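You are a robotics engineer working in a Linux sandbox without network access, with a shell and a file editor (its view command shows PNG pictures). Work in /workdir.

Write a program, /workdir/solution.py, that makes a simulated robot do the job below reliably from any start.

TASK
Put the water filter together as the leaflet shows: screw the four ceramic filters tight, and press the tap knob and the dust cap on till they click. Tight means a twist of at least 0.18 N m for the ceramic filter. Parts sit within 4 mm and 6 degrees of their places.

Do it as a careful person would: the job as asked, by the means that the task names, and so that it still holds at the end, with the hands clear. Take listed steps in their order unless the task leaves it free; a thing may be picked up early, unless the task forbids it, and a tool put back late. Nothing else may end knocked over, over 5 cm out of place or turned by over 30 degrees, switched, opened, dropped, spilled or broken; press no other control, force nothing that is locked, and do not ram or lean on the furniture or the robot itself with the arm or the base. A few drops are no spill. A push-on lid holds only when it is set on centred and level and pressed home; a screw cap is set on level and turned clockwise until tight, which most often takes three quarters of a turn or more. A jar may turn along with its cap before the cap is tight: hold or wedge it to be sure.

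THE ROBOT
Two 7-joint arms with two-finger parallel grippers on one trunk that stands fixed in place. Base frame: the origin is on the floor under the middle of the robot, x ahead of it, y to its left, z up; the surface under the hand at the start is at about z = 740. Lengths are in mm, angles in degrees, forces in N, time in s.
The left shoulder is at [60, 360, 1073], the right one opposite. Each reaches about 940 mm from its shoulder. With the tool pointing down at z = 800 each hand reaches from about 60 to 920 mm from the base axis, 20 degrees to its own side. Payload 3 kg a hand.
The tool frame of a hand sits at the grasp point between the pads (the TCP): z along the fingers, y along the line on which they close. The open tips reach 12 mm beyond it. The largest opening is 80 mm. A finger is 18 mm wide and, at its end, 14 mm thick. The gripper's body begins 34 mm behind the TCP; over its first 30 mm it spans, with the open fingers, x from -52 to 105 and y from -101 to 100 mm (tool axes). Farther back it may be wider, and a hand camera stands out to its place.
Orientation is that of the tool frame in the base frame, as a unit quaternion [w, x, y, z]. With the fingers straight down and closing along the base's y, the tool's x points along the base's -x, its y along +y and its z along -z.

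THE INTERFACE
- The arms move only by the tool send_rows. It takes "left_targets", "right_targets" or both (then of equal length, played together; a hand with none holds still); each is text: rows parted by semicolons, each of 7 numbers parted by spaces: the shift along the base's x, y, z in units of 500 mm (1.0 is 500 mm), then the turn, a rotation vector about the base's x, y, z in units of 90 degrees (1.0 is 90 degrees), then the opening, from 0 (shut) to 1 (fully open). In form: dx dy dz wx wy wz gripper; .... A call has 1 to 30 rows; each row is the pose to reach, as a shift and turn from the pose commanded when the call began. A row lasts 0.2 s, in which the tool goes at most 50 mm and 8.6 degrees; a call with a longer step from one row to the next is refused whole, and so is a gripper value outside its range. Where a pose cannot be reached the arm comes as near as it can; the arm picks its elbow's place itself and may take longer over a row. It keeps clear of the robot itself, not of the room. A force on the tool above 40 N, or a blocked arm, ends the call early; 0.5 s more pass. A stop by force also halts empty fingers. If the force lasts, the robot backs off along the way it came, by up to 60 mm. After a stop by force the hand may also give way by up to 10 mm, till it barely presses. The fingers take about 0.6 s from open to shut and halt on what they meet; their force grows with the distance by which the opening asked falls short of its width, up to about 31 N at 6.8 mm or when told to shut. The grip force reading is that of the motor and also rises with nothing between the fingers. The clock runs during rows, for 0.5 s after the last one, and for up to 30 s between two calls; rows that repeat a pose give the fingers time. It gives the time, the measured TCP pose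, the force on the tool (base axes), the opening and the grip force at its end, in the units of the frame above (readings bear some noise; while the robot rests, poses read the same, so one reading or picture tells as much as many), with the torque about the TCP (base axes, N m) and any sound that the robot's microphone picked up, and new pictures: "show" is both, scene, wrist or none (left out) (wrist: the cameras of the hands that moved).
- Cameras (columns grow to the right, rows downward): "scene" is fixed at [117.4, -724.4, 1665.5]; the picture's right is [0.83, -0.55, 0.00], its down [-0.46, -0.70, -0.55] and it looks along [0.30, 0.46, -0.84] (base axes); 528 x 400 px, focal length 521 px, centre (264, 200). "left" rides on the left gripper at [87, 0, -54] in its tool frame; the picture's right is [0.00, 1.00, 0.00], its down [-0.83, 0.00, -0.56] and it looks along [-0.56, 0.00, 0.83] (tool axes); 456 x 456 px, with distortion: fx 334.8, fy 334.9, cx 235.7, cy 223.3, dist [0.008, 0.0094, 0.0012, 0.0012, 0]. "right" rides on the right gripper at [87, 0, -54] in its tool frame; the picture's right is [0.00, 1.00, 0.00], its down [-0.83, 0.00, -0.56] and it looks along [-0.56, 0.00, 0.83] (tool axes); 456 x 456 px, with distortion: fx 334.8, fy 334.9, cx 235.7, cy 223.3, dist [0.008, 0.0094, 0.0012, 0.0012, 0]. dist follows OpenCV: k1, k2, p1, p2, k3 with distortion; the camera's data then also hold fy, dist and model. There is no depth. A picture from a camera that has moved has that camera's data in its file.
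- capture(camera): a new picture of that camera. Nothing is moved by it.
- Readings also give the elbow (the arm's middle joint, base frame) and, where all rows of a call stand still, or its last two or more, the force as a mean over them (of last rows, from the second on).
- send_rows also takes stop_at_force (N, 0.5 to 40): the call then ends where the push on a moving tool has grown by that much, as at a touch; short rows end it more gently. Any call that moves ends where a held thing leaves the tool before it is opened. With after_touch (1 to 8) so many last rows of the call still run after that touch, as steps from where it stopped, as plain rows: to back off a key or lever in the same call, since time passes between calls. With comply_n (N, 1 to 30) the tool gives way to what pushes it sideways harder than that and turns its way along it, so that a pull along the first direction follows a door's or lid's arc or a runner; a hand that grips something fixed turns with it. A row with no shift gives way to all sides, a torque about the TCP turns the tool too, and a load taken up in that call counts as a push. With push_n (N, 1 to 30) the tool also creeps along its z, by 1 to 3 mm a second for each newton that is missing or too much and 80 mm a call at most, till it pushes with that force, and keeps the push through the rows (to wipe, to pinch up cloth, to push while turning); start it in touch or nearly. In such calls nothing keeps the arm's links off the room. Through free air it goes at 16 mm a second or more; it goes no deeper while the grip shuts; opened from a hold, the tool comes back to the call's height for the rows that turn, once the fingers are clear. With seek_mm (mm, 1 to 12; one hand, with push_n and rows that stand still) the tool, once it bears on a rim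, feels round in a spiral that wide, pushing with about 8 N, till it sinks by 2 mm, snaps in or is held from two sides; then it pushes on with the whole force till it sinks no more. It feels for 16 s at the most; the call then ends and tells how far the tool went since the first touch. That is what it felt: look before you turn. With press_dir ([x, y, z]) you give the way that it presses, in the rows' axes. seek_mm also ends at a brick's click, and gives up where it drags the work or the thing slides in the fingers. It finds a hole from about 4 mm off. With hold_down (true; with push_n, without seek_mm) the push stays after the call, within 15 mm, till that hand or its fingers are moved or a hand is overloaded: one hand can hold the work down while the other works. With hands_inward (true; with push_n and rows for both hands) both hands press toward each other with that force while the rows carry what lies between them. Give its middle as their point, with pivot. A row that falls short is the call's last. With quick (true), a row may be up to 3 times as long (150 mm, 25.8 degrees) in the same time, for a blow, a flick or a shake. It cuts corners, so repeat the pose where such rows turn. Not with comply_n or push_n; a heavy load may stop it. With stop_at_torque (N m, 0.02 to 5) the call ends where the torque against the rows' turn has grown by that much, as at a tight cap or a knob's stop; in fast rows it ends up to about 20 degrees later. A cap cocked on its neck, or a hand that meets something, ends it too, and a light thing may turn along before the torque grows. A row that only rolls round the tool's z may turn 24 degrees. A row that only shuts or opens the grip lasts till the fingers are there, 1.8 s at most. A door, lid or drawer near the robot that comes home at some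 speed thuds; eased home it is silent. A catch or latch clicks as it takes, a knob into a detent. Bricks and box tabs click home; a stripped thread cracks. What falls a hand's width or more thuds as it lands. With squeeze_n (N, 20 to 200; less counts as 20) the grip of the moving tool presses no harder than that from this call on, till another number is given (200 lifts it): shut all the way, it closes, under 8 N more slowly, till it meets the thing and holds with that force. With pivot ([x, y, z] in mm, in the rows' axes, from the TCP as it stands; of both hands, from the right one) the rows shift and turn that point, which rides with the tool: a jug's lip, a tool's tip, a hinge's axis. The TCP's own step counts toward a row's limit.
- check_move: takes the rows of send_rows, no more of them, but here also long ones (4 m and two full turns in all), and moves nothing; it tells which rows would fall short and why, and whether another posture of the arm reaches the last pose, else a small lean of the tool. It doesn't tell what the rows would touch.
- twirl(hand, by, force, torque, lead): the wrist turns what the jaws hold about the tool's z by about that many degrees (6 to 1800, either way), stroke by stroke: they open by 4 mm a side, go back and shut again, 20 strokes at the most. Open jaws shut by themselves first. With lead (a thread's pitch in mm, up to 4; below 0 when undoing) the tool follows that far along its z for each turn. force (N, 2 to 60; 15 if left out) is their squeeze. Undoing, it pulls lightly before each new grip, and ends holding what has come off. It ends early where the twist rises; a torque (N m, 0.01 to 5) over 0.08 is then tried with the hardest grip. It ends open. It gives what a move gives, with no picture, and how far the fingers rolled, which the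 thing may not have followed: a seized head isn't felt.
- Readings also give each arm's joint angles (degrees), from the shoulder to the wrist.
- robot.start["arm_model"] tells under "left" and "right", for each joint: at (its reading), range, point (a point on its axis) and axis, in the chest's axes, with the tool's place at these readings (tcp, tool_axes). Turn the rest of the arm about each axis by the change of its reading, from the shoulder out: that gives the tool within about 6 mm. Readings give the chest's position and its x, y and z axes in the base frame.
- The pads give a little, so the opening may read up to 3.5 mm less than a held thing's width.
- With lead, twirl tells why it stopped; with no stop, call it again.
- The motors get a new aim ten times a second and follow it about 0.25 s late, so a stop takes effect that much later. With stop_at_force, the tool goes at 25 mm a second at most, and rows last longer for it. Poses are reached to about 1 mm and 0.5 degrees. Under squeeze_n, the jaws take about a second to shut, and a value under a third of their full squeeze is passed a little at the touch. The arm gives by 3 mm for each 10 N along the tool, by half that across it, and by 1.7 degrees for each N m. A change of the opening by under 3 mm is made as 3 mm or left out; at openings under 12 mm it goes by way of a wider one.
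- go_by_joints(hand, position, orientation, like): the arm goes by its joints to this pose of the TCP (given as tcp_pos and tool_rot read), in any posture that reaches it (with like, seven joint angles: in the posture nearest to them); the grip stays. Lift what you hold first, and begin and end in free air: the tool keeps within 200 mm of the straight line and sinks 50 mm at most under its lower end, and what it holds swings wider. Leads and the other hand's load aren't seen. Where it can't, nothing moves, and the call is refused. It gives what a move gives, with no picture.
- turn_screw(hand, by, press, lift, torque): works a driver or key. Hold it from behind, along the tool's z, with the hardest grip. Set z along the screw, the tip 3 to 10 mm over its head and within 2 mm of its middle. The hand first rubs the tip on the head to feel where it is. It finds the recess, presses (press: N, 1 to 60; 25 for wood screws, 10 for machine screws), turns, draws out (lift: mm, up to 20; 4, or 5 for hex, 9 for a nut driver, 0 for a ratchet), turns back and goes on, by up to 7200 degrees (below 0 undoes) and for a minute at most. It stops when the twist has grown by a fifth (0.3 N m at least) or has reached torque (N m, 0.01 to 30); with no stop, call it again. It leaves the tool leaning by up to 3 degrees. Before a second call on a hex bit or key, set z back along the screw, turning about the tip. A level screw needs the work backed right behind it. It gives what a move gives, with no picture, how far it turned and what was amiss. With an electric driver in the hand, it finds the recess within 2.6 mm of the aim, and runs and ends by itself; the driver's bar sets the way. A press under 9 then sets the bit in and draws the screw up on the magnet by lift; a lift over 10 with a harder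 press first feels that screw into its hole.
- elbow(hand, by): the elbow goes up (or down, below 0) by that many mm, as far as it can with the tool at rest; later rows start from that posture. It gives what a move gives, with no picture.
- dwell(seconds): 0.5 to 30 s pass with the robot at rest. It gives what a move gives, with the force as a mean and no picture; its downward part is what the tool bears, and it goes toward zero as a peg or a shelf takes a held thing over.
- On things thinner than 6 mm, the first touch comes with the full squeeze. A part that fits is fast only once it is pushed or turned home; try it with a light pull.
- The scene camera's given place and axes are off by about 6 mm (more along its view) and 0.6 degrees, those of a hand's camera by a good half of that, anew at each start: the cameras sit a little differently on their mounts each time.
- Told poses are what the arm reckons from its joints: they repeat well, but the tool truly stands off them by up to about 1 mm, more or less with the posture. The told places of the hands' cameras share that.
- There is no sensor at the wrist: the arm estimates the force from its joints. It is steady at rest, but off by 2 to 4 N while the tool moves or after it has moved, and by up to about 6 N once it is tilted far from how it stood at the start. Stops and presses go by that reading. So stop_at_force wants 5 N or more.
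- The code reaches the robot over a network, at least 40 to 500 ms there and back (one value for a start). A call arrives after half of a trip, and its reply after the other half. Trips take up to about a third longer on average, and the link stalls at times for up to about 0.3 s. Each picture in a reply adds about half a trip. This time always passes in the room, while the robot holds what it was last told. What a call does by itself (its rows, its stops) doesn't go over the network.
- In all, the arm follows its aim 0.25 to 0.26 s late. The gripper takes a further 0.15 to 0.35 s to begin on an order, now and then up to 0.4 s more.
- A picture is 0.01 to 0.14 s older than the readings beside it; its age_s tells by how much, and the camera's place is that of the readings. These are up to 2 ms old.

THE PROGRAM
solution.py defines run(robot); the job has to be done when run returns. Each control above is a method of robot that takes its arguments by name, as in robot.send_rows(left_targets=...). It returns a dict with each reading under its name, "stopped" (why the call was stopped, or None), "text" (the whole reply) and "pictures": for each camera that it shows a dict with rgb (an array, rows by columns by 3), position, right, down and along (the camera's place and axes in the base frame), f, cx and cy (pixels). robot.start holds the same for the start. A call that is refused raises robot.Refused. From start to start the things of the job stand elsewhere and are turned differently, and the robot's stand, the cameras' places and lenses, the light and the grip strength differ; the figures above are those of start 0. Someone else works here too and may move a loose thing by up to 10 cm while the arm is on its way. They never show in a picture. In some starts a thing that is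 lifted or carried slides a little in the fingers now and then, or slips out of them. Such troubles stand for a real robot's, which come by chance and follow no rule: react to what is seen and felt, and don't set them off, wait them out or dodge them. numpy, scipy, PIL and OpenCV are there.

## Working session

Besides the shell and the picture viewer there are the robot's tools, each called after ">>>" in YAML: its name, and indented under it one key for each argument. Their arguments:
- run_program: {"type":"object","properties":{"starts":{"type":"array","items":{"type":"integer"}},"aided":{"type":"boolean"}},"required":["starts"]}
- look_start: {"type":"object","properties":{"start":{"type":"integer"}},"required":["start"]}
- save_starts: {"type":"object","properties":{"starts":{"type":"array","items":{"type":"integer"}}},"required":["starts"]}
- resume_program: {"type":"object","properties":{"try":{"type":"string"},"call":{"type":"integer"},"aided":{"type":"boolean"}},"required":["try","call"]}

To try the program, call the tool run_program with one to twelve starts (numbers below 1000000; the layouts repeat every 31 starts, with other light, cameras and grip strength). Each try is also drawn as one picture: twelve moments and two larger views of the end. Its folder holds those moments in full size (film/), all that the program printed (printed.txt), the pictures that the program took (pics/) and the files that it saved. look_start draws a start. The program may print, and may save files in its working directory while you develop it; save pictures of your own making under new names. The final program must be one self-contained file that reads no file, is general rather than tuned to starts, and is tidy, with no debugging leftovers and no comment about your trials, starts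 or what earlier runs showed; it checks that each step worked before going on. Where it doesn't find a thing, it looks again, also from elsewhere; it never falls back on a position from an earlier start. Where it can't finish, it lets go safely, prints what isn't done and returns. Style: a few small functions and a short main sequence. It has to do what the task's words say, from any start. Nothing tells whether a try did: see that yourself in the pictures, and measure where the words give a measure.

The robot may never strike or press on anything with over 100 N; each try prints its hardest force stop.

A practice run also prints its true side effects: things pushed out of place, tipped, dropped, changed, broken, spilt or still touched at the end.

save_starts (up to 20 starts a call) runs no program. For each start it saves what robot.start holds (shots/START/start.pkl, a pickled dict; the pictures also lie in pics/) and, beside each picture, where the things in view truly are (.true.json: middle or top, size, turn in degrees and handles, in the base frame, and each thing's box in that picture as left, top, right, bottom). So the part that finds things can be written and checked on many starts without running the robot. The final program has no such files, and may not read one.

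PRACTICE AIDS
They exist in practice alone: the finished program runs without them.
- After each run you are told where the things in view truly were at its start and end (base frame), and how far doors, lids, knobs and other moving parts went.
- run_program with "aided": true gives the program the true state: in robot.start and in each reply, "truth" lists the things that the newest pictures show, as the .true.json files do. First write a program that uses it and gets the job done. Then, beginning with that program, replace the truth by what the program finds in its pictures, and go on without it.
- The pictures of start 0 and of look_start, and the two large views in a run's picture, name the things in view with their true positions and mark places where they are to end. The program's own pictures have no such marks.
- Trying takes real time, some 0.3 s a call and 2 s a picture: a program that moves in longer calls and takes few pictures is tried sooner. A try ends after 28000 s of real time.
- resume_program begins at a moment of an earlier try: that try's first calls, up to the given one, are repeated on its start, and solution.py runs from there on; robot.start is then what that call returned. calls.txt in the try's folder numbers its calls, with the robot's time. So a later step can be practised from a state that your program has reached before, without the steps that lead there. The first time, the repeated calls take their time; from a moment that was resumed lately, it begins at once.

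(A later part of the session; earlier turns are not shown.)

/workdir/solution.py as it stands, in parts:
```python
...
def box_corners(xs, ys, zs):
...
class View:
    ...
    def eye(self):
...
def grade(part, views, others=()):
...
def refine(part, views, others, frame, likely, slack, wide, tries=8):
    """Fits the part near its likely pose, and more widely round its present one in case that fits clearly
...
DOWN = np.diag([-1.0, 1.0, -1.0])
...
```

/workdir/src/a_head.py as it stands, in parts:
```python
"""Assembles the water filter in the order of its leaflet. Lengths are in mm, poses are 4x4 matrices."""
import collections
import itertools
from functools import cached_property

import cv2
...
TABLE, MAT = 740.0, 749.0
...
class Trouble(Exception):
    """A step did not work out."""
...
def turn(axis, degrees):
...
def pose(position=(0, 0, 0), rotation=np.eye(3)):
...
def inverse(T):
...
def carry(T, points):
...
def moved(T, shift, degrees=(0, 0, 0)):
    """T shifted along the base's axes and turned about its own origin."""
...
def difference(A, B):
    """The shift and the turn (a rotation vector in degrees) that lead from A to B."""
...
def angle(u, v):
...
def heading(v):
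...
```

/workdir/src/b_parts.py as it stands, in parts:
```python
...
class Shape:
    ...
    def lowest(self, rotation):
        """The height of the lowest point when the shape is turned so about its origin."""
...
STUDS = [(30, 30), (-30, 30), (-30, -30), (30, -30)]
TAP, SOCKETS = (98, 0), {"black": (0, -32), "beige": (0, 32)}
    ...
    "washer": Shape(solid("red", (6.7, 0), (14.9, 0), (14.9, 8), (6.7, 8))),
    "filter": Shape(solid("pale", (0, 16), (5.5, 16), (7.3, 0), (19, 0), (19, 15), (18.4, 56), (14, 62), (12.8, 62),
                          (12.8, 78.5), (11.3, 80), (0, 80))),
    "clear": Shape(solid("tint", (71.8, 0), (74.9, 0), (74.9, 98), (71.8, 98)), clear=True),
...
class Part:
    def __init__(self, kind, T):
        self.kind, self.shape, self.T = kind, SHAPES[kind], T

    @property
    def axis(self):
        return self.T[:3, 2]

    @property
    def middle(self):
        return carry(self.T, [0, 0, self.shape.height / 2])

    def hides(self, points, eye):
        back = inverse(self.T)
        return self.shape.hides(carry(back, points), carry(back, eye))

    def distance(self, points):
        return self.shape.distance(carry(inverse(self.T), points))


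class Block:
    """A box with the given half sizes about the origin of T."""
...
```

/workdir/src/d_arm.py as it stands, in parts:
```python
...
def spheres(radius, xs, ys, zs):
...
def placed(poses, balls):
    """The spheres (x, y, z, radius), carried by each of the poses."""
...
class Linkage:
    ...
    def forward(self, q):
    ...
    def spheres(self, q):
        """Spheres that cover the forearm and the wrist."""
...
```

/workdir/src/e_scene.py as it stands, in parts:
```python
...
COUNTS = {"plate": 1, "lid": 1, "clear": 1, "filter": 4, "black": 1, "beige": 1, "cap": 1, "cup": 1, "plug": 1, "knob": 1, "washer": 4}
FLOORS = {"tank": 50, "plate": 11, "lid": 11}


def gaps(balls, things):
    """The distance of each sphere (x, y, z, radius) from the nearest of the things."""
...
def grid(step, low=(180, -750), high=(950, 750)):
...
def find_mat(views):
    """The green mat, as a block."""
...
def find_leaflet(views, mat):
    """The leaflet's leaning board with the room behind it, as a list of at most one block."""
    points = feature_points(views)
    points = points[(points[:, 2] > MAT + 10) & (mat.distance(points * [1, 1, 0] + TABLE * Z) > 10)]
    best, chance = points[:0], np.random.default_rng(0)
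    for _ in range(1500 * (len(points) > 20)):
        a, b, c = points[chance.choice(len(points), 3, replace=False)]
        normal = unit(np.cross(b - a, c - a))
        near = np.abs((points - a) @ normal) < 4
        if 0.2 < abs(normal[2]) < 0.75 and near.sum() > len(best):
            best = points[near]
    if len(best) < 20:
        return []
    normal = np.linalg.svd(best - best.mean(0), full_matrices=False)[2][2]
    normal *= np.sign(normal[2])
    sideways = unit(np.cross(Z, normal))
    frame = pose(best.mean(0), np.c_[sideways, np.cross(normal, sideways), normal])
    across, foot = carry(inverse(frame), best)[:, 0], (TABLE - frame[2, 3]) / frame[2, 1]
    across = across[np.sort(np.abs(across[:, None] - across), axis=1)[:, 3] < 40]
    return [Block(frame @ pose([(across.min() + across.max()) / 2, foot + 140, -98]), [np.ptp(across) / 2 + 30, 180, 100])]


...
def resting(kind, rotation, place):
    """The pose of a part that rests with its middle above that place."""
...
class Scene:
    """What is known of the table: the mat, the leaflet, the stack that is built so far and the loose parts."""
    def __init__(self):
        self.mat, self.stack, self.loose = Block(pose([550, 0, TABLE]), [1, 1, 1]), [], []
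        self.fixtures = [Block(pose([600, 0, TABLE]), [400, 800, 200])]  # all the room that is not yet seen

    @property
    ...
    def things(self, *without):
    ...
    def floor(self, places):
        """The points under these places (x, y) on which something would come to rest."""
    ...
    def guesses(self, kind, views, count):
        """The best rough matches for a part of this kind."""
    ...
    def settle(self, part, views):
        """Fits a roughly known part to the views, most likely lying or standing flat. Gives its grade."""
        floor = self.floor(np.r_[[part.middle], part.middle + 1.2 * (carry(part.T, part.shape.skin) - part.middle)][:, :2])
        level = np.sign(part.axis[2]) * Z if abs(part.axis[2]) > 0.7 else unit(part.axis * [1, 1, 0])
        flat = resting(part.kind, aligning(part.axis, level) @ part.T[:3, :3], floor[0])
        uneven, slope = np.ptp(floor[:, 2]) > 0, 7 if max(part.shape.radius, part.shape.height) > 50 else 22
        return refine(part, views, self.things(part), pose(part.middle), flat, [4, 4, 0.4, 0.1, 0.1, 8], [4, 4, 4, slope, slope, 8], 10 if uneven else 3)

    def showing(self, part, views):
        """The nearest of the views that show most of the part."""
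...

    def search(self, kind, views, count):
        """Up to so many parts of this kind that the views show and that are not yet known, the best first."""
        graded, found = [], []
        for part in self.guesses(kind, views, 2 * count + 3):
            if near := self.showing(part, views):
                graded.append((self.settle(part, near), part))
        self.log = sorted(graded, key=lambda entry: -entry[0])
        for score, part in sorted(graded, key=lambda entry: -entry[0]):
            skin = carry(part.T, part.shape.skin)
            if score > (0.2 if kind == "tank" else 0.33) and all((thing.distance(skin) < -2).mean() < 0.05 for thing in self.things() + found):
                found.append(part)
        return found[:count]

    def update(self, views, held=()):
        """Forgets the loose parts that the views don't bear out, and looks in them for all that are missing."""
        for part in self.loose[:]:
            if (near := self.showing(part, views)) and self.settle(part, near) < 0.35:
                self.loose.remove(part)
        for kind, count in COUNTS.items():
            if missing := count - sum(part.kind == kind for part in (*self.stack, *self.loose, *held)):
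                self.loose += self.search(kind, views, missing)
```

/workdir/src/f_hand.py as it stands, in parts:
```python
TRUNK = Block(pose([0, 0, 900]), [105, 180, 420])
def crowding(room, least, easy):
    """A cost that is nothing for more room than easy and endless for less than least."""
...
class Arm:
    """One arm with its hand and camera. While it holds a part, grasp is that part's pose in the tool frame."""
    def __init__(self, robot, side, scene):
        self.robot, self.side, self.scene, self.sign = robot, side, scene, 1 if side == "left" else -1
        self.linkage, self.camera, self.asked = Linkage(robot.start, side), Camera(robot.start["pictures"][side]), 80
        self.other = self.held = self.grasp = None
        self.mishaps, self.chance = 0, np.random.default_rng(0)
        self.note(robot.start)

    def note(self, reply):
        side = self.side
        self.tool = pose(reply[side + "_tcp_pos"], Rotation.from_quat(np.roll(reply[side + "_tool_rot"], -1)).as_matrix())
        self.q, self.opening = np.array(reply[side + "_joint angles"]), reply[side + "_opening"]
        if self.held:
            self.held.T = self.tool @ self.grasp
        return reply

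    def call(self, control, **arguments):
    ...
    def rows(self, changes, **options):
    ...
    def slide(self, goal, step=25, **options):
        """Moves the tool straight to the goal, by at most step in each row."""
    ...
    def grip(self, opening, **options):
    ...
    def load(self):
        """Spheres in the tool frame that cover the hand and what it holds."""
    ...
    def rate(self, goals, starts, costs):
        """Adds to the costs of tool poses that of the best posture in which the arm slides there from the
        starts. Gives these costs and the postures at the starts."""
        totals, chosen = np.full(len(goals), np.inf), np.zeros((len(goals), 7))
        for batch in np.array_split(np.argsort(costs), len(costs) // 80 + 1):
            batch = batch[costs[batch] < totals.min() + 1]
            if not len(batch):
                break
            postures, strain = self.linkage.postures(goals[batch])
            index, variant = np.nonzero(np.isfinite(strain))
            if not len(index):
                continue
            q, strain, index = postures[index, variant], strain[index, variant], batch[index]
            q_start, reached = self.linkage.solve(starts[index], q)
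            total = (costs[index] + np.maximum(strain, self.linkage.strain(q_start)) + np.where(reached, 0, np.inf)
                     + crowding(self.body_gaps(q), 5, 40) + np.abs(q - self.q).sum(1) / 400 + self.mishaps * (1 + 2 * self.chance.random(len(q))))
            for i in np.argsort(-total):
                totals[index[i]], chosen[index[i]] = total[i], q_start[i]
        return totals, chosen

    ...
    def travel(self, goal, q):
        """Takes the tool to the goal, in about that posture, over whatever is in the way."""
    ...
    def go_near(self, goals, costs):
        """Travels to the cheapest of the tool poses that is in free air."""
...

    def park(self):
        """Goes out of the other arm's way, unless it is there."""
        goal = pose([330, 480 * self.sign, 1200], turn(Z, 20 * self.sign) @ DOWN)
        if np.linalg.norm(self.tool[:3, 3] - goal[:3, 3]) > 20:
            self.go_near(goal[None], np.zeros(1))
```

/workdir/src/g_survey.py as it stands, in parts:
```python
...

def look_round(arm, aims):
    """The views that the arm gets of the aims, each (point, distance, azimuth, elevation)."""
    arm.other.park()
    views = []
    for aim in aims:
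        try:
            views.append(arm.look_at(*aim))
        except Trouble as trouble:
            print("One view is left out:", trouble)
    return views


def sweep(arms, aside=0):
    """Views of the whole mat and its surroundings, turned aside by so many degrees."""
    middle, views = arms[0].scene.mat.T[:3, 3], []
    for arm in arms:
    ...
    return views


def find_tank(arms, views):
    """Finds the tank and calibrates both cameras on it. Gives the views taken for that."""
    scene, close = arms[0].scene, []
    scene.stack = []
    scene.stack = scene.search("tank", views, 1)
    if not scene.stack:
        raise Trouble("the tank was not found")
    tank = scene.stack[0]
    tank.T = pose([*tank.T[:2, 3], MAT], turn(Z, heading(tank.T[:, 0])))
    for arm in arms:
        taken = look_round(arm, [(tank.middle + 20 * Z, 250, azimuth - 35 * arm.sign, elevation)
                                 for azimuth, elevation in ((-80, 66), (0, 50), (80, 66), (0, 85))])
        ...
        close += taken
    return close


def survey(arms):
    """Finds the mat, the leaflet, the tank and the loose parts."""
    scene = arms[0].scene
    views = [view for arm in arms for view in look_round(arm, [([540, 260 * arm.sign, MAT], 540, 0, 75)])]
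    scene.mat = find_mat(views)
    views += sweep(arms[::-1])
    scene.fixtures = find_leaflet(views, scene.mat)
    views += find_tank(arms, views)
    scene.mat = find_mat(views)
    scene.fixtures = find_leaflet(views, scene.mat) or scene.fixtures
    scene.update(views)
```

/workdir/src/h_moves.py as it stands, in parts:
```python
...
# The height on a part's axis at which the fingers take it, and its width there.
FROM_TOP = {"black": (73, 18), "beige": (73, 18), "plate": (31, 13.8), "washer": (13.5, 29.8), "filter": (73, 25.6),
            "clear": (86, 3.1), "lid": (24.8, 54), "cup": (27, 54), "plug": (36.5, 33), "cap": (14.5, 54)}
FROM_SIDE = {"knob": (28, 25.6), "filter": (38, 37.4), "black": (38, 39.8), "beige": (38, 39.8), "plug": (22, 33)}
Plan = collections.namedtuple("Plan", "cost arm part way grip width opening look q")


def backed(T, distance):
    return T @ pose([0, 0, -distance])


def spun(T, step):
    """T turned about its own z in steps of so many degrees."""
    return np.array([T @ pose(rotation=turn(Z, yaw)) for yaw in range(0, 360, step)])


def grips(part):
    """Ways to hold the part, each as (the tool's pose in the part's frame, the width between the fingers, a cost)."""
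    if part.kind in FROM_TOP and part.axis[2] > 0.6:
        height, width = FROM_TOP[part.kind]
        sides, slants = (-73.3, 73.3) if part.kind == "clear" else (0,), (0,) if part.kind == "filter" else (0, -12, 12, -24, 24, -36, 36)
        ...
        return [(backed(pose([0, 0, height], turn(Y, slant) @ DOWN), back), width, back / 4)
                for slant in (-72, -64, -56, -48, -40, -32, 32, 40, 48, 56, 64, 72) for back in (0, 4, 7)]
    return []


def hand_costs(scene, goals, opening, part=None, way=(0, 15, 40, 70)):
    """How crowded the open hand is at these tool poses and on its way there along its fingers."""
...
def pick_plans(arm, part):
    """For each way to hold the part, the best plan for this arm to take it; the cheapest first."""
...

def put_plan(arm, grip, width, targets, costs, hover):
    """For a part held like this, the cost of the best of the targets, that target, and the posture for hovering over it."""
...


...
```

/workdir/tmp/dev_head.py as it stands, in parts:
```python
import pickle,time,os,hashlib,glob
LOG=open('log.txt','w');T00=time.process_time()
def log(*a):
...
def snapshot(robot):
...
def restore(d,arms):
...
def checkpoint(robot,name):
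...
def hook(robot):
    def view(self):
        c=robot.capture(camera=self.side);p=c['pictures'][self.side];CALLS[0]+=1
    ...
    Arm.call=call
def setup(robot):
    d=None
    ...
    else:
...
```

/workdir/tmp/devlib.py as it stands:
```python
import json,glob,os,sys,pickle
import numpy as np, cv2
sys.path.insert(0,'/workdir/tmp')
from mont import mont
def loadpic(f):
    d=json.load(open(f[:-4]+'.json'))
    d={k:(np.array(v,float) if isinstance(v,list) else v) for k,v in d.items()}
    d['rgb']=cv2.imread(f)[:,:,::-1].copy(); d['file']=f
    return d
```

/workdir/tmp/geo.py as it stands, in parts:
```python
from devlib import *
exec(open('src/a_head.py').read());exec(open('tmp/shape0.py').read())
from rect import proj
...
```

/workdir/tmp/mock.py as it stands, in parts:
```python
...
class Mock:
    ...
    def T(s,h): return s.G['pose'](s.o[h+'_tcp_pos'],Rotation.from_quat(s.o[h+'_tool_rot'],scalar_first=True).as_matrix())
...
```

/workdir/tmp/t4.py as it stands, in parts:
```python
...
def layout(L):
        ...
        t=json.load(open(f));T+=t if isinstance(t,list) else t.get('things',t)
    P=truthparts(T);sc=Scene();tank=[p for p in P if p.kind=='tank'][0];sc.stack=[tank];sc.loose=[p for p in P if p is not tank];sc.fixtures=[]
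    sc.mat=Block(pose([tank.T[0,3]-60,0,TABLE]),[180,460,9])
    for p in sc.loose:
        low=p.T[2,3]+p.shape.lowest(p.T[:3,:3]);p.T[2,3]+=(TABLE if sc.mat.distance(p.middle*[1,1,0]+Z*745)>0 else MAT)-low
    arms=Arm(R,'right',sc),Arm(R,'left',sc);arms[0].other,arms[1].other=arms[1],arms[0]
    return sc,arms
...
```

```bash
cd /workdir && export OMP_NUM_THREADS=1 OPENBLAS_NUM_THREADS=1 && python3 - <<'E'
def sub(f,a,b):
    s=open(f).read();assert s.count(a)==1,(f,a,s.count(a));open(f,'w').write(s.replace(a,b))
sub('src/b_parts.py','''(19, 0), (19, 15), (18.4, 56), (14, 62), (12.8, 62),
                          (12.8, 78.5), (11.3, 80), (0, 80))),''','''(18.9, 0), (18.9, 11.5), (18.4, 56.5), (14, 62.5),
                          (12.8, 62.5), (12.8, 78.3), (11.1, 80), (0, 80))),''')
sub('src/a_head.py','import itertools\n','import itertools\nimport re\n')
sub('src/e_scene.py','''    return [Block(frame @ pose([(across.min() + across.max()) / 2, foot + 140, -98]), [np.ptp(across) / 2 + 30, 180, 100])]''',
'''    half = max(np.ptp(across) / 2 + 20, LEAFLET_WIDTH + 10 - np.ptp(across) / 2)
    return [Block(frame @ pose([(across.min() + across.max()) / 2, foot + 140, -98]), [half, 180, 100])]''')
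sub('src/e_scene.py','''FLOORS = {"tank": 50, "plate": 11, "lid": 11}
''','''FLOORS = {"tank": 50, "plate": 11, "lid": 11}
LEAFLET_WIDTH = 420
''')
sub('src/e_scene.py','''        return refine(part, views, self.things(part), pose(part.middle), flat, [4, 4, 0.4, 0.1, 0.1, 8], [4, 4, 4, slope, slope, 8], 10 if uneven else 3)
''','''        score = refine(part, views, self.things(part), pose(part.middle), flat, [4, 4, 0.4, 0.1, 0.1, 8],
                       [4, 4, 4, slope, slope, 8], 10 if uneven else 3)
        sunk = floor[:, 2].min() - part.T[2, 3] - part.shape.lowest(part.T[:3, :3])
        if -3 < sunk < 5:
            part.T = moved(part.T, sunk * Z)
        return score
''')
sub('src/e_scene.py','''    def search(self, kind, views, count):''','''    def search(self, kind, views, count, hunches=()):''')
sub('src/e_scene.py','''        for part in self.guesses(kind, views, 2 * count + 3):''','''        for part in self.guesses(kind, views, 2 * count + 3) + [part for part in hunches if part.kind == kind]:''')
sub('src/e_scene.py','''    def update(self, views, held=()):
        """Forgets the loose parts that the views don't bear out, and looks in them for all that are missing."""
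        for part''','''    def move_stack(self, part, T):
        """Moves the whole stack so that this part of it has the pose T."""
        change = T @ inverse(part.T)
        for member in self.stack:
            member.T = change @ member.T

    def find_tank(self, views):
        """Looks for the tank anywhere in the views; what is built on it goes with it."""
        known, self.stack = self.stack, []
        found = self.search("tank", views, 1)
        self.stack = known or found
        if not found:
            raise Trouble("the tank was not found")
        self.move_stack(self.stack[0], pose([*found[0].T[:2, 3], MAT], turn(Z, heading(found[0].T[:, 0]))))

    def update(self, views, hunches=()):
        """Forgets the loose parts that the views don't bear out, and looks in them for all that are missing."""
        if (near := self.showing(self.stack[0], views)) and grade(self.stack[0], near, self.things(self.stack[0])) < 0.15:
            self.find_tank(views)
        for part''')
sub('src/e_scene.py','''for part in (*self.stack, *self.loose, *held)):
                self.loose += self.search(kind, views, missing)''','''for part in self.stack + self.loose):
                self.loose += self.search(kind, views, missing, hunches)''')
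sub('src/g_survey.py','''def find_tank(arms, views):
    """Finds the tank and calibrates both cameras on it. Gives the views taken for that."""
    scene, close = arms[0].scene, []
    scene.stack = []
    scene.stack = scene.search("tank", views, 1)
    if not scene.stack:
        raise Trouble("the tank was not found")
    tank = scene.stack[0]
    tank.T = pose([*tank.T[:2, 3], MAT], turn(Z, heading(tank.T[:, 0])))
    for arm in arms:''','''def calibrate_cameras(arms, tank, aside):
    """Calibrates both cameras on the tank. Gives the views taken for that."""
    close = []
    for arm in arms:''')
sub('src/g_survey.py','azimuth - 35 * arm.sign, elevation)','azimuth - 35 * arm.sign + aside, elevation)')
s=open('src/g_survey.py').read()
s=s[:s.index('def survey')]+'''def survey(arms):
    """Finds the mat, the leaflet, the tank and the loose parts."""
    scene, aside = arms[0].scene, ASIDE[arms[0].scene.mishaps]
    views = [view for arm in arms for view in look_round(arm, [([540, 260 * arm.sign, MAT], 540, aside, 75)])]
    scene.mat = find_mat(views)
    views += sweep(arms[::-1])
    scene.fixtures = find_leaflet(views, scene.mat)
    scene.find_tank(views)
    views += calibrate_cameras(arms, scene.stack[0], aside)
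    scene.mat = find_mat(views)
    scene.fixtures = find_leaflet(views, scene.mat) or scene.fixtures
    scene.update(views)
'''
s=s.replace('''def sweep(arms, aside=0):
    """Views of the whole mat and its surroundings, turned aside by so many degrees."""
    middle, views = arms[0].scene.mat.T[:3, 3], []''','''def sweep(arms):
    """Views of the whole mat and its surroundings."""
    middle, aside, views = arms[0].scene.mat.T[:3, 3], ASIDE[arms[0].scene.mishaps], []''')
s=s.replace('''def look_round(arm''','''ASIDE = (0, 25, -25, 45, -45, 10, -10, 35)  # each new attempt at a step looks from another direction


def look_round(arm''')
open('src/g_survey.py','w').write(s)
sub('src/e_scene.py','''        self.mat, self.stack, self.loose = Block(pose([550, 0, TABLE]), [1, 1, 1]), [], []
''','''        self.mat, self.stack, self.loose, self.mishaps = Block(pose([550, 0, TABLE]), [1, 1, 1]), [], [], 0
''')
sub('src/f_hand.py','''        self.mishaps, self.chance = 0, np.random.default_rng(0)
''','''        self.clicked, self.chance = False, np.random.default_rng(0)
''')
sub('src/f_hand.py','+ self.mishaps * (1 + 2 * self.chance.random(len(q))))','''
                     + 2 * self.scene.mishaps * self.chance.random(len(q)))''')
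sub('src/f_hand.py','''        if self.held:
            self.held.T = self.tool @ self.grasp
        return reply
''','''        self.push = reply[side + "_contact_force"][2]
        self.clicked |= bool(re.search("heard:.*(snap|click)", reply["text"]))
        if self.held:
            self.held.T = self.tool @ self.grasp
            if "left the tool" in (reply["stopped"] or ""):
                raise Trouble(f"the {self.held.kind} slipped")
        return reply
''')
sub('src/f_hand.py','''    def view(self):''','''    def ease(self):
        """Takes most of a lasting downward push off."""
        if self.push > 8:
            self.rows([np.r_[0.25 * self.push * Z, 0, 0, 0]])

    def roll(self, degrees, step, **options):
        """Turns the tool clockwise as seen from above."""
        return self.rows(np.outer(np.linspace(0, degrees, int(abs(degrees) / step) + 2)[1:], [0, 0, 0, 0, 0, -1]), **options)

    def carrying(self, target, height):
        """The tool's pose with the held part that high above the target."""
        return pose(height * Z) @ target @ inverse(self.grasp)

    def view(self):''')
sub('src/f_hand.py','''    def park(self):
        """Goes out of the other arm's way, unless it is there."""
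        goal = pose([330, 480 * self.sign, 1200], turn(Z, 20 * self.sign) @ DOWN)
        if np.linalg.norm(self.tool[:3, 3] - goal[:3, 3]) > 20:
            self.go_near(goal[None], np.zeros(1))''','''    @property
    def parked(self):
        return np.linalg.norm(self.tool[:3, 3] - self.berth[:3, 3]) < 20

    def park(self):
        """Goes out of the other arm's way."""
        if not self.parked:
            self.go_near(self.berth[None], np.zeros(1))''')
sub('src/f_hand.py','''        self.other = self.held = self.grasp = None
''','''        self.berth = pose([330, 560 * self.sign, 1220], turn(Z, 30 * self.sign) @ DOWN)
        self.other = self.held = self.grasp = None
''')
s=open('src/h_moves.py').read()
s=s[:s.index('def put_plan')]
s=s.replace('"filter": (73, 25.6),','"filter": (75, 25.6),').replace('(-72, -64, -56, -48, -40, -32, 32, 40, 48, 56, 64, 72)','(-72, -64, -56, -48, -40, -32, 32, 40, 48, 56, 64, 72, 90)')
s=s.replace('''Plan = collections.namedtuple("Plan", "cost arm part way grip width opening look q")
''','''Plan = collections.namedtuple("Plan", "cost arm part way grip width opening look q")
Put = collections.namedtuple("Put", "cost target hover q final")

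# A seat lies at an offset from an earlier part. A part hovers over it so high, and is clear of it down to the entry height.
Seat = collections.namedtuple("Seat", "kind base offset hover entry")
SEATS = [Seat("knob", "tank", (*TAP, 64), 45, 26),
         *[Seat(kind, "tank", (*SOCKETS[kind], 50), 110, 26) for kind in ("beige", "black")],
         Seat("plate", "tank", (0, 0, 133), 45, 14),
         *[Seat("washer", "plate", (*stud, 11), 55, 27) for stud in STUDS],
         *[Seat("filter", "plate", (*stud, 19), 90, 20) for stud in STUDS],
         Seat("clear", "plate", (0, 0, 11), 110, 18),
         Seat("lid", "clear", (0, 0, 91), 45, 14),
         Seat("cup", "lid", (0, 0, 13), 45, 20),
         Seat("plug", "cup", (0, 0, 4), 50, 29),
         Seat("cap", "cup", (0, 0, 27), 45, 20)]
''')
s+='''def base_of(scene, seat):
    return next(part for part in scene.stack if part.kind == seat.base)


def place_of(scene, seat):
    return base_of(scene, seat).T @ pose(seat.offset)


def free_spots(arm, part):
    """Points on the mat with room for the part around them, each with a cost."""
    scene, places, spots = arm.scene, np.insert(grid(20).reshape(-1, 2), 2, MAT, axis=1), []
    room = gaps(np.insert(places + 5 * Z, 3, part.shape.radius, axis=1), scene.things(part))
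    inside = (scene.mat.half[:2] - np.abs(carry(inverse(scene.mat.T), places)[:, :2])).min(1) > part.shape.radius + 25
    costs = np.where(inside, crowding(room, 15, 90) + np.linalg.norm(places[:, :2] - (520, 230 * arm.sign), axis=1) / 150, np.inf)
    while len(spots) < 5 and np.isfinite(costs.min()):
        spots.append((places[costs.argmin()], costs.min()))
        costs[np.linalg.norm(places - spots[-1][0], axis=1) < 70] = np.inf
    return spots


def destinations(arm, part, grip, seat):
    """Groups of poses that a part held like this could be given: the seat, standing on the mat, or lying on it.
    Each group is (poses, their costs, the height to hover at, whether this is the seat)."""
    if seat and (part.kind != "filter" or angle(grip[:3, 2], -Z) < 8):
        yield spun(place_of(arm.scene, seat), 90 if part.kind == "plate" else 15), 0, seat.hover, True
    spots, lying = free_spots(arm, part), turn(Y, 90) @ turn(Z, -heading(grip[:3, 2]))
    for rotation, detour, possible in ((np.eye(3), 8 * (part.axis[2] > 0.6), part.kind != "knob"), (lying, 14, part.kind in FROM_SIDE)):
        if possible and spots:
            poses = [resting(part.kind, turn(Z, yaw) @ rotation, place) for place, _ in spots for yaw in range(0, 360, 30)]
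            yield np.array(poses), np.repeat([cost + detour for _, cost in spots], 12), 50, False


def put_plan(arm, part, grip, width, seat, limit=np.inf):
    """The best place for a part that is held like this, if there is one that costs less than the limit."""
    best = Put(limit, None, None, None, False)
    for targets, costs, hover, final in destinations(arm, part, grip, seat):
        if np.min(costs) + 1 < best.cost:
            goals, scene = targets @ grip, arm.scene
            costs = costs + np.maximum(hand_costs(scene, goals, width + 9), hand_costs(scene, pose(hover / 2 * Z) @ goals, width, way=(0,)))
            costs, postures = arm.rate(goals, pose(hover * Z) @ goals, np.where(costs < best.cost, costs, np.inf))
            if costs.min() < best.cost:
                best = Put(costs.min(), targets[costs.argmin()], hover, postures[costs.argmin()], final)
    return best if best.hover else None


def choose(arms, parts, seat):
    """The plan to pick one of the parts that brings it nearer to the seat at the least cost."""
    least, best = np.inf, None
    for part, arm in sorted(itertools.product(parts, arms), key=lambda pair: -pair[1].sign * pair[0].middle[1] - 2000 * (pair[0].axis[2] > 0.6)):
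        for plan in pick_plans(arm, part):
            if plan.cost + 2 < least and (put := put_plan(arm, part, plan.grip, plan.width, seat, least - plan.cost)):
                least, best = plan.cost + put.cost, plan
        if least < 8 and not arm.scene.mishaps:
            break
    if not best:
        raise Trouble(f"no {seat.kind} can be reached" if parts else f"no {seat.kind} was found")
    log("plan", best.part.kind, best.part.middle.round(), least, best.cost, best.arm.side, angle(best.grip[:3, 2], -Z), best.q.round())
    return best
'''
open('src/h_moves.py','w').write(s)
open('src/i_steps.py','w').write('''

# ---------------------------------------------------------------- the steps

WIDE = ("plate", "lid")  # these hide their seat from the hand that holds them
PROUD = {"knob": 3, "cap": 5, "filter": 6}  # how far these stand out till they are pressed or screwed home
FEELERS = [np.zeros(3)] * 2 + [radius * turn(Z, yaw) @ X for radius, step in ((1.5, 60), (3, 40)) for yaw in range(0, 360, step)]


def check_grasp(arm, view):
    """Measures how the held part sits between the fingers."""
    part = arm.held
    score = refine(part, [view], arm.scene.things(), arm.tool, part.T, [1.5, 0.5, 0.5, 0.3, 0.3, 0.3], [4, 0.7, 5, 2, 12, 1])
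    log("grasp", part.kind, score, difference(arm.grasp, inverse(arm.tool) @ part.T).round(1), "opening", arm.opening)
    if score < 0.25 or not arm.gripping:
        raise Trouble(f"the {part.kind} is not in the hand as it should be")
    arm.grasp = inverse(arm.tool) @ part.T


def locate(arm, base, views):
    """Measures where the stack stands, by one of its parts."""
    seen = Part(base.kind, base.T)
    score = refine(seen, views, arm.scene.things(base) + [arm.held] * bool(arm.held), base.T, base.T, [2, 2, 0.01, 0.01, 0.01, 1.5], None, 0)
    log("base", base.kind, score, difference(base.T, seen.T).round(1))
    if score < 0.25:
        raise Trouble(f"the {base.kind} is not where it was")
    arm.scene.move_stack(base, seen.T)


def two_views(arm):
    """A view from here and one from farther back."""
    near = arm.view()
    arm.slide(backed(arm.tool, 45))
    return [near, arm.view()]


def preview(plan, seat):
    """Locates the seat with the empty hand, from where it is going to hover."""
    arm = plan.arm
    put = put_plan(arm, plan.part, plan.grip, plan.width, seat)
    if put and put.final:
        arm.grip(80)
        arm.travel(pose(put.hover * Z) @ put.target @ plan.grip, put.q)
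        locate(arm, base_of(arm.scene, seat), two_views(arm))


def pick(plan):
    """Takes the part, looking at it again on the way, and lifts it."""
    arm, part, views = plan.arm, plan.part, []
    arm.grip(plan.opening)
    arm.travel(backed(part.T @ plan.grip, plan.look), plan.q)
    for distance, step in ((30, 25), (0, 4)):
        views.append(arm.view())
        before = part.T
        score = arm.scene.settle(part, views)
        log("look", part.kind, score, grade(part, views[-1:], arm.scene.things(part)), difference(before, part.T).round(1))
        if score < 0.35 or grade(part, views[-1:], arm.scene.things(part)) < 0.2:
            raise Trouble(f"the {part.kind} is not where it was")
        goal = backed(part.T @ plan.grip, distance)
        arm.slide(goal, step, stop_at_force=10)
        if np.linalg.norm(difference(arm.tool, goal)[:3]) > 3:
            raise Trouble(f"the hand did not get to the {part.kind}")
    arm.grip(plan.width - 3 if part.kind in ("washer", "plug") else 0)
    log("gripped", arm.opening, plan.width)
    arm.scene.loose.remove(part)
    arm.held, arm.grasp = part, inverse(plan.grip)
    arm.slide(moved(arm.tool, 45 * Z), 10)
    check_grasp(arm, arm.view())


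def release(arm):
    """Opens the fingers a little and draws them back."""
    arm.held = None
    arm.ease()
    arm.grip(min(arm.opening + 10, 80))
    arm.slide(backed(arm.tool, 45), 10, stop_at_force=20)


def set_down(arm, put):
    """Sets the held part on the mat."""
    part = arm.held
    arm.travel(arm.carrying(put.target, put.hover), put.q)
    with contextlib.suppress(Trouble):
        check_grasp(arm, arm.view())
    arm.slide(arm.carrying(put.target, -2), 4, stop_at_force=8)
    log("down", difference(put.target, part.T).round(1))
    release(arm)
    part.T = put.target
    arm.scene.loose.append(part)


def lower(arm, target, proud):
    """Lowers the held part into its seat, feeling round for the way in where it meets a rim."""
    for shift in FEELERS:
        aim = pose(shift) @ target
        arm.slide(arm.carrying(aim, arm.held.T[2, 3] - aim[2, 3]))
        arm.slide(arm.carrying(aim, -1.5), 2, stop_at_force=10)
        log("down", difference(target, arm.held.T).round(1), arm.push)
        if arm.held.T[2, 3] - target[2, 3] < proud + 2.5:
            return
        arm.slide(moved(arm.tool, 4 * Z))
    raise Trouble(f"the {arm.held.kind} does not go into its seat")


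def press(arm):
    """Presses the held part down till it clicks."""
    for depth, force in ((9, 26), (13, 32), (16, 36)):
        if not arm.clicked:
            arm.slide(moved(arm.tool, -depth * Z), 1.5, stop_at_force=force)
            arm.ease()
    return arm.clicked


def screw(arm):
    """Screws the held filter tight, stroke by stroke. The push keeps the plate and the tank from turning along."""
    part, arm.held, snug, turned = arm.held, None, False, 0
    for stroke in range(16):
        if stroke:
            arm.ease()
            arm.grip(36)
            arm.roll(-np.clip(arm.q[6] + 150, 1, 260), 22)
            arm.grip(0)
        start, (sweep, step, twist) = arm.q[6], (28, 1.5, 0.35) if snug else (np.clip(90 - arm.q[6], 10, 240), 9, 0.22)
        arm.rows(np.zeros((5, 6)), push_n=28)
        stopped = arm.roll(sweep, step, push_n=28, stop_at_torque=twist)["stopped"]
        turned += arm.q[6] - start
        log("stroke", turned, arm.tool[:3, 3].round(1), arm.opening, arm.q.round())
        if snug and stopped:
            arm.rows(np.zeros((5, 6)), push_n=30)
            arm.roll(6, 1.5, push_n=30)
            return turned > 500
        snug = bool(stopped)
    return False


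def inspect(arm, part, seat, place):
    """Checks by sight that the part has come to rest in its seat."""
    score = refine(part, two_views(arm), arm.scene.things(), pose(part.middle), place, [1.5, 1.5, 0.3, 0.1, 0.1, 2], [3, 3, 6, 8, 8, 3])
    log("inspect", part.kind, score, difference(place, part.T).round(1))
    if score < 0.25 or np.linalg.norm(part.T[:3, 3] - place[:3, 3]) > 4 or angle(part.axis, Z) > 5:
        arm.scene.loose.append(part)
        raise Trouble(f"the {part.kind} does not sit in its seat")


def insert(arm, seat, put):
    """Brings the held part into its seat and makes it fast there."""
    scene, part, base = arm.scene, arm.held, base_of(arm.scene, seat)
    relative = inverse(base.T) @ put.target
    arm.travel(arm.carrying(put.target, put.hover), put.q)
    for _ in range(2):
        view = arm.view()
        check_grasp(arm, view)
        if part.kind not in WIDE:
            locate(arm, base, [view])
        arm.slide(arm.carrying(base.T @ relative, seat.entry), 10, stop_at_force=10)
    arm.clicked = False
    lower(arm, base.T @ relative, PROUD.get(part.kind, 0))
    if part.kind in PROUD and not (screw if part.kind == "filter" else press)(arm):
        scene.flaws.append(f"the {part.kind} is not fast")
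    release(arm)
    if part.kind not in PROUD:
        inspect(arm, part, seat, base.T @ relative)
    part.T = base.T @ relative
    scene.stack.append(part)


def mount(arms, seat):
    """Fills the seat, by way of a spot on the mat if the part has to be stood up or gripped anew."""
    scene = arms[0].scene
    for _ in range(4):
        plan = choose(arms, [part for part in scene.loose if part.kind == seat.kind], seat)
        arm = plan.arm
        arm.other.park()
        if seat.kind in WIDE:
            preview(plan, seat)
        pick(plan)
        put = put_plan(arm, arm.held, inverse(arm.grasp), arm.opening, seat)
        if not put:
            raise Trouble(f"there is no place for the {seat.kind} as it is held")
        log("put", put.cost, put.final, put.target[:3, 3].round(), put.q.round())
        if put.final:
            return insert(arm, seat, put)
        set_down(arm, put)
    raise Trouble(f"no grip brings the {seat.kind} to its seat")


# ---------------------------------------------------------------- getting over trouble

def let_go(arm):
    """Sets down what the hand still holds, or else draws it back."""
    part, arm.held = arm.held, None
    arm.grip(arm.asked)
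    if not (part and arm.gripping):
        return release(arm)
    arm.held = part
    arm.slide(moved(arm.tool, 45 * Z), 10, stop_at_force=20)
    put = put_plan(arm, part, inverse(arm.grasp), arm.opening, None)
    if not put:
        raise Trouble(f"the {part.kind} cannot be set down")
    set_down(arm, put)


def recover(arms, seat):
    """Empties the hands and looks again: first round the place of the trouble, then all over the table."""
    scene, hunches = arms[0].scene, [Part(seat.kind, place_of(arms[0].scene, seat))]
    for arm in [arm for arm in arms if not arm.parked]:
        spot = scene.floor(arm.tool[None, :2, 3])[0]
        let_go(arm)
        looker = max(arms, key=lambda arm: arm.sign * spot[1])
        aims = [(spot, 330, ASIDE[scene.mishaps] + azimuth, elevation) for azimuth, elevation in ((-60, 62), (0, 82), (60, 62))]
        scene.update(look_round(looker, aims), hunches)
    if scene.mishaps > 2 or all(part.kind != seat.kind for part in scene.loose):
        scene.update(sweep(arms), hunches)


def persist(arms, step, *arguments):
    """Tries a step several times."""
    scene = arms[0].scene
    for scene.mishaps in range(len(ASIDE)):
        try:
            if scene.mishaps and arguments:
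                recover(arms, *arguments)
            return step(arms, *arguments)
        except Trouble as trouble:
            print("Trouble:", trouble)
            log("TROUBLE", trouble)
    raise Trouble("too much trouble with one step")


def run(robot):
    scene = Scene()
    arms = Arm(robot, "right", scene), Arm(robot, "left", scene)
    arms[0].other, arms[1].other = arms[1], arms[0]
    try:
        persist(arms, survey)
        for seat in SEATS:
            persist(arms, mount, seat)
    except Trouble as trouble:
        scene.flaws.append(f"{trouble}; not mounted: " + ", ".join(seat.kind for seat in SEATS[max(len(scene.stack) - 1, 0):]))
    for arm in sorted(arms, key=lambda arm: arm.parked):
        try:
            if arm.held or not arm.parked:
                let_go(arm)
            arm.park()
        except Trouble as trouble:
            scene.flaws.append(str(trouble))
    print("Not done: " + "; ".join(scene.flaws) if scene.flaws else "The water filter is put together.")
''')
sub('src/a_head.py','import collections\n','import collections\nimport contextlib\n')
sub('src/e_scene.py','''        self.mat, self.stack, self.loose, self.mishaps = Block(pose([550, 0, TABLE]), [1, 1, 1]), [], [], 0
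''','''        self.mat, self.stack, self.loose = Block(pose([550, 0, TABLE]), [1, 1, 1]), [], []
        self.mishaps, self.flaws = 0, []
''')
sub('src/f_hand.py','''    def ease(self):''','''    @property
    def gripping(self):
        return self.opening > self.asked + 0.5

    def ease(self):''')
E
cat > tmp/dev_main.py <<'E'

# dev wrappers
_survey,_mount,_run=survey,mount,run
def survey(arms):
    robot=arms[0].robot;scene=arms[0].scene;ARMS[:]=arms
    key='/workdir/tmp/cache2_'+hashlib.md5(np.round(robot.start['pictures']['right']['position']+robot.start['pictures']['left']['position'],1).tobytes()).hexdigest()[:8]+'.pkl'
    if RESUME: restore(RESUME[0],arms);SEATS[:]=SEATS[len(scene.stack)-1:]
    elif USE_CACHE and os.path.exists(key): restore(pickle.load(open(key,'rb')),arms)
    else:
        _survey(arms);pickle.dump(snapshot(robot),open(key,'wb'))
    log([(p.kind,*p.middle.round().astype(int).tolist()) for p in scene.stack+scene.loose])
    log('leaflet',[carry(b.T,box_corners((-b.half[0],b.half[0]),(-140,),(100,))).round().tolist() for b in scene.fixtures])
def mount(arms,seat):
    checkpoint(arms[0].robot,seat[:3]);_mount(arms,seat)
    if TRUTH and seat.kind in('filter','clear','lid','cup','plug','cap'):
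        two_views([a for a in arms if not a.parked][0])
        log('truth',[(t['name'][-9:],*np.round(t['centre']).astype(int).tolist(),int(t['yaw']),t['tilt']) for t in TRUTH if (t['centre'][2]>810 and 'washer' not in t['name'])])
RESUME=[];USE_CACHE=True
def run(robot):
    if robot.start['time_s']>0:
        d=pickle.load(open(open('/workdir/tmp/resume.txt').read().strip(),'rb'));d=d.get('snap',d);CALLS[0]=d['calls'];RESUME.append(d)
        robot.start={**robot.start,**d['start'],'pictures':pickle.load(open('/workdir/shots/0/start.pkl','rb'))['pictures']}
    hook(robot);_run(robot);log('end',CALLS[0])
E
python3 - <<'E'
s=open('/workdir/tmp/dev_head.py').read();s=s[:s.index('def setup(robot)')];open('/workdir/tmp/dev_head2.py','w').write('\n\n'+s)
E
cat > mk.sh <<'E'
#!/bin/sh
cd /workdir && cat src/[a-z]_*.py tmp/dev_head2.py tmp/dev_main.py "$@" > solution.py
E
chmod +x mk.sh; ./mk.sh
cat > tmp/mocktest.py <<'E'
import runpy,sys,os,glob,json,pickle,time,traceback
sys.path.insert(0,'/workdir/tmp')
from mock import *
import vlib,t4
def one(L):
    os.makedirs(f'/tmp/mk/{L}',exist_ok=True);os.chdir(f'/tmp/mk/{L}')
    G={};exec(compile(open('/workdir/solution.py').read(),'solution.py','exec'),G)
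    def survey(arms):
        sc=arms[0].scene;G['ARMS'][:]=arms;s=t4.layout(L)[0]
        sc.mat=G['Block'](s.mat.T,s.mat.half);sc.fixtures=[G['Block'](b.T,b.half) for b in s.fixtures];sc.stack=[G['Part'](p.kind,p.T) for p in s.stack];sc.loose=[G['Part'](p.kind,p.T) for p in s.loose]
        G['SEATS'][:]=[seat for i,seat in enumerate(G['SEATS'])]
    G['survey']=survey;G['Arm'].view=lambda s:None;G['refine']=lambda *a,**k:.8;G['grade']=lambda *a,**k:.8;G['hook']=lambda r:None
    G['screw']=G['press']=lambda a:True;G['Scene'].update=lambda *a:None;G['checkpoint']=lambda *a:None
    m=Mock(G,L);oldpick=G['pick'];oldrel=G['release']
    def pick(plan): m.width[plan.arm.side]=plan.width;oldpick(plan)
    def rel(arm): m.width[arm.side]=0;return oldrel(arm)
    G['pick']=pick;G['release']=rel;t0=time.process_time()
    G['run'](m);print('layout',L,m.n,'calls','%.0f s'%(time.process_time()-t0),flush=True)
for L in sys.argv[1:]: one(int(L))
E
python3 tmp/mocktest.py 3; grep -E "plan|put" /tmp/mk/3/log.txt
```

```text
Trouble: the right arm finds no free way
Trouble: no washer can be reached
Trouble: no washer can be reached
Trouble: no washer can be reached
Trouble: no washer can be reached
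Trouble: no washer can be reached
Trouble: no washer can be reached
Trouble: no washer can be reached
Trouble: no washer can be reached
Not done: too much trouble with one step; not mounted: washer, filter, filter, filter, filter, clear, lid, cup, plug, cap
layout 3 264 calls 77 s
   3 plan knob [ 653. -167.  762.] 11.67 4.65 right 64.0 [   3.   36.    6.  101.   27.   54. -125.]
   5 put 7.0 True [492.  20. 813.] [ 50.  32.   9. 110. -67.  81. -36.]
   7 plan beige [ 414. -475.  780.] 4.18 2.9 right 12.0 [ -5.  -3. -11. 149.  -6.  46. -13.]
  11 plan beige [ 414. -475.  780.] 4.32 2.64 right 12.0 [  4.  -3. -21. 149.  -3.  46.  -2.]
  12 put 1.56 True [590. -12. 799.] [ 36.  25.  -1.  96.  -8.  69. -36.]
  13 plan black [416.  42. 789.] 1.98 1.04 left 0.0 [ 27.   3.  15. 141.  -1.  35.  -5.]
  14 put 0.6 True [590.  52. 799.] [ 22.  16.   9. 111.  -3.  53. -13.]
  16 plan plate [645. 197. 770.] 0.8 0.55 left 0.0 [ 10.  26.   6. 115.  -4.  39. -32.]
  17 put 0.36 True [590.  20. 882.] [ 25.  21.   9. 108.  -4.  52. -10.]
  18 plan washer [ 532. -503.  744.] 2.29 1.33 right 0.0 [ -5.  15. -11. 139.   7.  27.  -0.]
  18 put 0.76 True [620. -10. 893.] [ 29.  26.   3. 100.  -2.  55. -57.]
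  20 plan washer [ 513. -421.  753.] 1.75 1.22 right 0.0 [ -6.   9.  -1. 146.   0.  25. -52.]
  20 put 0.83 True [620.  50. 893.] [ 33.  32.   4.  90.  -2.  58. -52.]
  22 plan washer [ 601. -367.  753.] 1.48 1.08 right 0.0 [ -6.  19.   5. 129.  -3.  32. -71.]
  23 put 0.55 True [560.  50. 893.] [ 34.  23.   6. 103.  -3.  54. -64.]
```

```bash
cd /workdir && export OMP_NUM_THREADS=1 OPENBLAS_NUM_THREADS=1 && python3 - <<'E'
s=open('tmp/t4.py').read()
s=s.replace("sc.fixtures=[]\n","\n    foot=tank.T[0,3]-60+180+45;n=np.array([-.866,0,.5]);sc.fixtures=[Block(pose([foot,-310,TABLE],np.c_[-Y,np.cross(n,-Y),n])@pose([0,140,-98]),[250,180,100])]\n")
s=s.replace("[tank.T[0,3]-60,0,TABLE]","[tank.T[0,3]-60,tank.T[1,3],TABLE]")
s=s.replace("    arms=Arm(","""        if 15<p.tilt<60 and p.kind=='washer':
            d=p.middle-sc.mat.T[:3,3];out=X*np.sign(d[0]) if abs(abs(d[0])-180)<abs(abs(d[1])-460) else Y*np.sign(d[1])
            R_=turn(np.cross(Z,out),p.tilt);e=sc.mat.T[:3,3]+out*(180 if out[0] else 460);c=p.middle.copy();c+=out*((e-c)@out+4)
            p.T=resting('washer',R_,np.r_[c[:2],TABLE])
    arms=Arm(""")
open('tmp/t4.py','w').write(s)
s=open('tmp/mocktest.py').read()
s=s.replace("    G['pick']=pick;","""    old=G['Arm'].travel
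    def travel(a,goal,q):
        try: old(a,goal,q)
        except G['Trouble']:
            print('  noway',a.side,a.q.round(),a.tool[:3,3].round(),q.round(),goal[:3,3].round());pickle.dump((G['snapshot'](m),a.side,[(b.q,b.tool,b.opening) for b in G['ARMS']],goal,q),open('/tmp/mk/noway.pkl','wb'));raise
    G['Arm'].travel=travel
    G['pick']=pick;""")
open('tmp/mocktest.py','w').write(s)
E
python3 tmp/mocktest.py 3; grep -E "plan|put" /tmp/mk/3/log.txt
```

```text
  noway right [ 53.  37.  11. 107. -66.  83. -33.] [458.  53. 862.] [ -5.  -3. -11. 149.  -6.  46. -13.] [ 435. -474.  901.]
Trouble: the right arm finds no free way
Trouble: no filter was found
Trouble: no filter was found
Trouble: no filter was found
Trouble: no filter was found
Trouble: no filter was found
Trouble: no filter was found
Trouble: no filter was found
Trouble: no filter was found
Not done: too much trouble with one step; not mounted: filter, clear, lid, cup, plug, cap
layout 3 417 calls 141 s
   3 plan knob [ 653. -167.  762.] 11.67 4.65 right 64.0 [   3.   36.    6.  101.   27.   54. -125.]
   5 put 7.0 True [492.  20. 813.] [ 50.  32.   9. 110. -67.  81. -36.]
   8 plan beige [ 414. -475.  780.] 4.18 2.9 right 12.0 [ -5.  -3. -11. 149.  -6.  46. -13.]
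  14 plan beige [ 414. -475.  780.] 4.42 2.73 right 12.0 [ -4.  -4. -10. 151. -10.  44. -24.]
  16 put 1.52 True [590. -12. 799.] [ 35.  25.   1.  96.  -9.  69. -36.]
  18 plan black [416.  42. 789.] 1.98 1.04 left 0.0 [ 27.   3.  15. 141.  -1.  35.  -5.]
  19 put 0.6 True [590.  52. 799.] [ 22.  16.   9. 111.  -3.  53. -13.]
  21 plan plate [645. 197. 770.] 0.8 0.55 left 0.0 [ 10.  26.   6. 115.  -4.  39. -32.]
  23 put 0.36 True [590.  20. 882.] [ 25.  21.   9. 108.  -4.  52. -10.]
  24 plan washer [ 532. -503.  744.] 2.29 1.33 right 0.0 [ -5.  15. -11. 139.   7.  27.  -0.]
  26 put 0.76 True [620. -10. 893.] [ 29.  26.   3. 100.  -2.  55. -57.]
  28 plan washer [ 513. -421.  753.] 1.75 1.22 right 0.0 [ -6.   9.  -1. 146.   0.  25. -52.]
  29 put 0.83 True [620.  50. 893.] [ 33.  32.   4.  90.  -2.  58. -52.]
  32 plan washer [ 601. -367.  753.] 1.48 1.08 right 0.0 [ -6.  19.   5. 129.  -3.  32. -71.]
  33 put 0.55 True [560.  50. 893.] [ 34.  23.   6. 103.  -3.  54. -64.]
  37 plan washer [ 346. -398.  752.] 16.49 14.26 left 24.0 [ 60.  52.  16.  79. -38.  39. -58.]
  38 put 2.19 True [560. -10. 893.] [ 35.  13.   3. 123. -34.  28.  66.]
  42 plan filter [ 611. -302.  768.] 6.57 4.21 right 64.0 [  14.   34.    1.  101.  -21.   68. -184.]
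  44 put 2.73 False [ 520. -390.  749.] [-20.  34.  -2. 115.  45.  86.  23.]
  47 plan filter [ 520. -390.  789.] 1.75 1.04 right 0.0 [  3.   1.  -7. 144.   0.  35.  -4.]
  48 put 0.59 True [620. -10. 901.] [ 31.  20.   1.  92.  -0.  68. -13.]
  52 plan filter [ 513. -266.  768.] 5.47 3.11 right 64.0 [   6.   25.    3.  116.    3.   65. -172.]
  53 put 2.56 False [ 580. -230.  749.] [ -8.  41.   6. 103.  46.  84.  31.]
  55 plan filter [ 580. -230.  789.] 1.76 0.87 right 0.0 [ 12.  11.   2. 130.  -1.  39.  -1.]
  56 put 0.73 True [620.  50. 901.] [35. 27.  1. 82. -1. 71. -8.]
  59 plan filter [ 452. -248.  768.] 6.06 4.48 right 64.0 [  15.    9.   14.  143.  -40.   47. -188.]
  61 put 2.26 False [ 520. -230.  749.] [ -4.  39.   4. 106.  35.  91.  24.]
  63 plan filter [ 520. -230.  789.] 1.68 1.0 right 0.0 [ 13.   3.   3. 141.  -0.  36.   1.]
  64 put 0.51 True [560.  50. 901.] [36. 17.  4. 96. -1. 67. -5.]
```

```bash
cd /workdir && export OMP_NUM_THREADS=1 OPENBLAS_NUM_THREADS=1 && cat > tmp/t7.py <<'E'
from vlib import *
import t4
np.set_printoptions(suppress=True,precision=1,linewidth=170)
exec(open('/workdir/tmp/dev_head2.py').read().replace("open('log.txt','w')","sys.stdout"))
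snap,side,st,goal,q=pickle.load(open('/tmp/mk/noway.pkl','rb'))
class R: start=pickle.load(open(f'/workdir/shots/{sys.argv[1]}/start.pkl','rb'))
sc=Scene();arms=Arm(R,'right',sc),Arm(R,'left',sc);arms[0].other,arms[1].other=arms[1],arms[0];restore(snap,arms)
for a,s in zip(arms,st): a.q,a.tool,a.opening=s
a=arms[side=='left']
def rc(route):
    q=np.concatenate([np.linspace(a_,b,int(np.abs(b-a_).max()/2)+2) for a_,b in zip(route,route[1:])]);balls=placed(a.linkage.forward(q)[0],a.load())
    G=[(min(gaps(balls,[t]).min(),gaps(a.linkage.spheres(q),[t]).min()),getattr(t,'kind','block'),gaps(balls,[t]).min(1).argmin(),len(q),gaps(balls,[t]).min(1)[:6]) for t in sc.things()+sc.ground+[TRUNK]]
    print(len(route),min(G,key=lambda g:g[0]));return np.inf
a.route_cost=rc;a.travel(goal,q)
E
python3 tmp/t7.py 3 2>&1 | head -24
```

```text
2 (np.float64(-11.0), 'tank', np.int64(3), 31, array([ 34.,  15.,   2., -11., -11.,  -9.]))
3 (np.float64(-10.0), 'tank', np.int64(3), 36, array([ 34.,  14.,   0., -10.,  -9.,  -5.]))
3 (np.float64(-4.757359312880715), 'tank', np.int64(3), 42, array([34. , 13. , -2. , -4.8, -3. ,  3.4]))
3 (np.float64(-4.0), 'tank', np.int64(2), 49, array([34. , 12. , -4. , -4. ,  7. , 16.6]))
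3 (np.float64(-3.0), 'tank', np.int64(2), 58, array([34. , 11. , -3. , 10. , 23.7, 30.6]))
3 (np.float64(-0.7639320225002102), 'tank', np.int64(7), 35, array([34. , 34. , 34. , 36.9, 36.9, 19.2]))
4 (np.float64(5.640260524682503), 'block', np.int64(0), 39, array([99., 99., 99., 99., 99., 99.]))
4 (np.float64(5.640260524682503), 'block', np.int64(0), 45, array([99., 99., 99., 99., 99., 99.]))
4 (np.float64(5.640260524682503), 'block', np.int64(0), 52, array([99., 99., 99., 99., 99., 99.]))
4 (np.float64(5.640260524682503), 'block', np.int64(0), 62, array([99., 99., 99., 99., 99., 99.]))
3 (np.float64(-12.34785945376963), 'block', np.int64(0), 38, array([99., 99., 99., 99., 99., 99.]))
4 (np.float64(-12.34785945376963), 'block', np.int64(0), 43, array([99., 99., 99., 99., 99., 99.]))
4 (np.float64(-12.34785945376963), 'block', np.int64(0), 49, array([99., 99., 99., 99., 99., 99.]))
4 (np.float64(-12.34785945376963), 'block', np.int64(0), 56, array([99., 99., 99., 99., 99., 99.]))
4 (np.float64(-12.34785945376963), 'block', np.int64(0), 65, array([99., 99., 99., 99., 99., 99.]))
3 (np.float64(-17.321041238764543), 'block', np.int64(0), 41, array([99., 99., 99., 99., 99., 99.]))
4 (np.float64(-17.321041238764543), 'block', np.int64(0), 46, array([99., 99., 99., 99., 99., 99.]))
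4 (np.float64(-17.321041238764543), 'block', np.int64(0), 52, array([99., 99., 99., 99., 99., 99.]))
4 (np.float64(-17.321041238764543), 'block', np.int64(0), 58, array([99., 99., 99., 99., 99., 99.]))
4 (np.float64(-17.321041238764543), 'block', np.int64(0), 67, array([99., 99., 99., 99., 99., 99.]))
3 (np.float64(-18.332342678013212), 'block', np.int64(0), 46, array([99., 99., 99., 99., 99., 99.]))
4 (np.float64(-18.332342678013212), 'block', np.int64(0), 51, array([99., 99., 99., 99., 99., 99.]))
4 (np.float64(-18.332342678013212), 'block', np.int64(0), 57, array([99., 99., 99., 99., 99., 99.]))
4 (np.float64(-18.332342678013212), 'block', np.int64(0), 63, array([99., 99., 99., 99., 99., 99.]))
```

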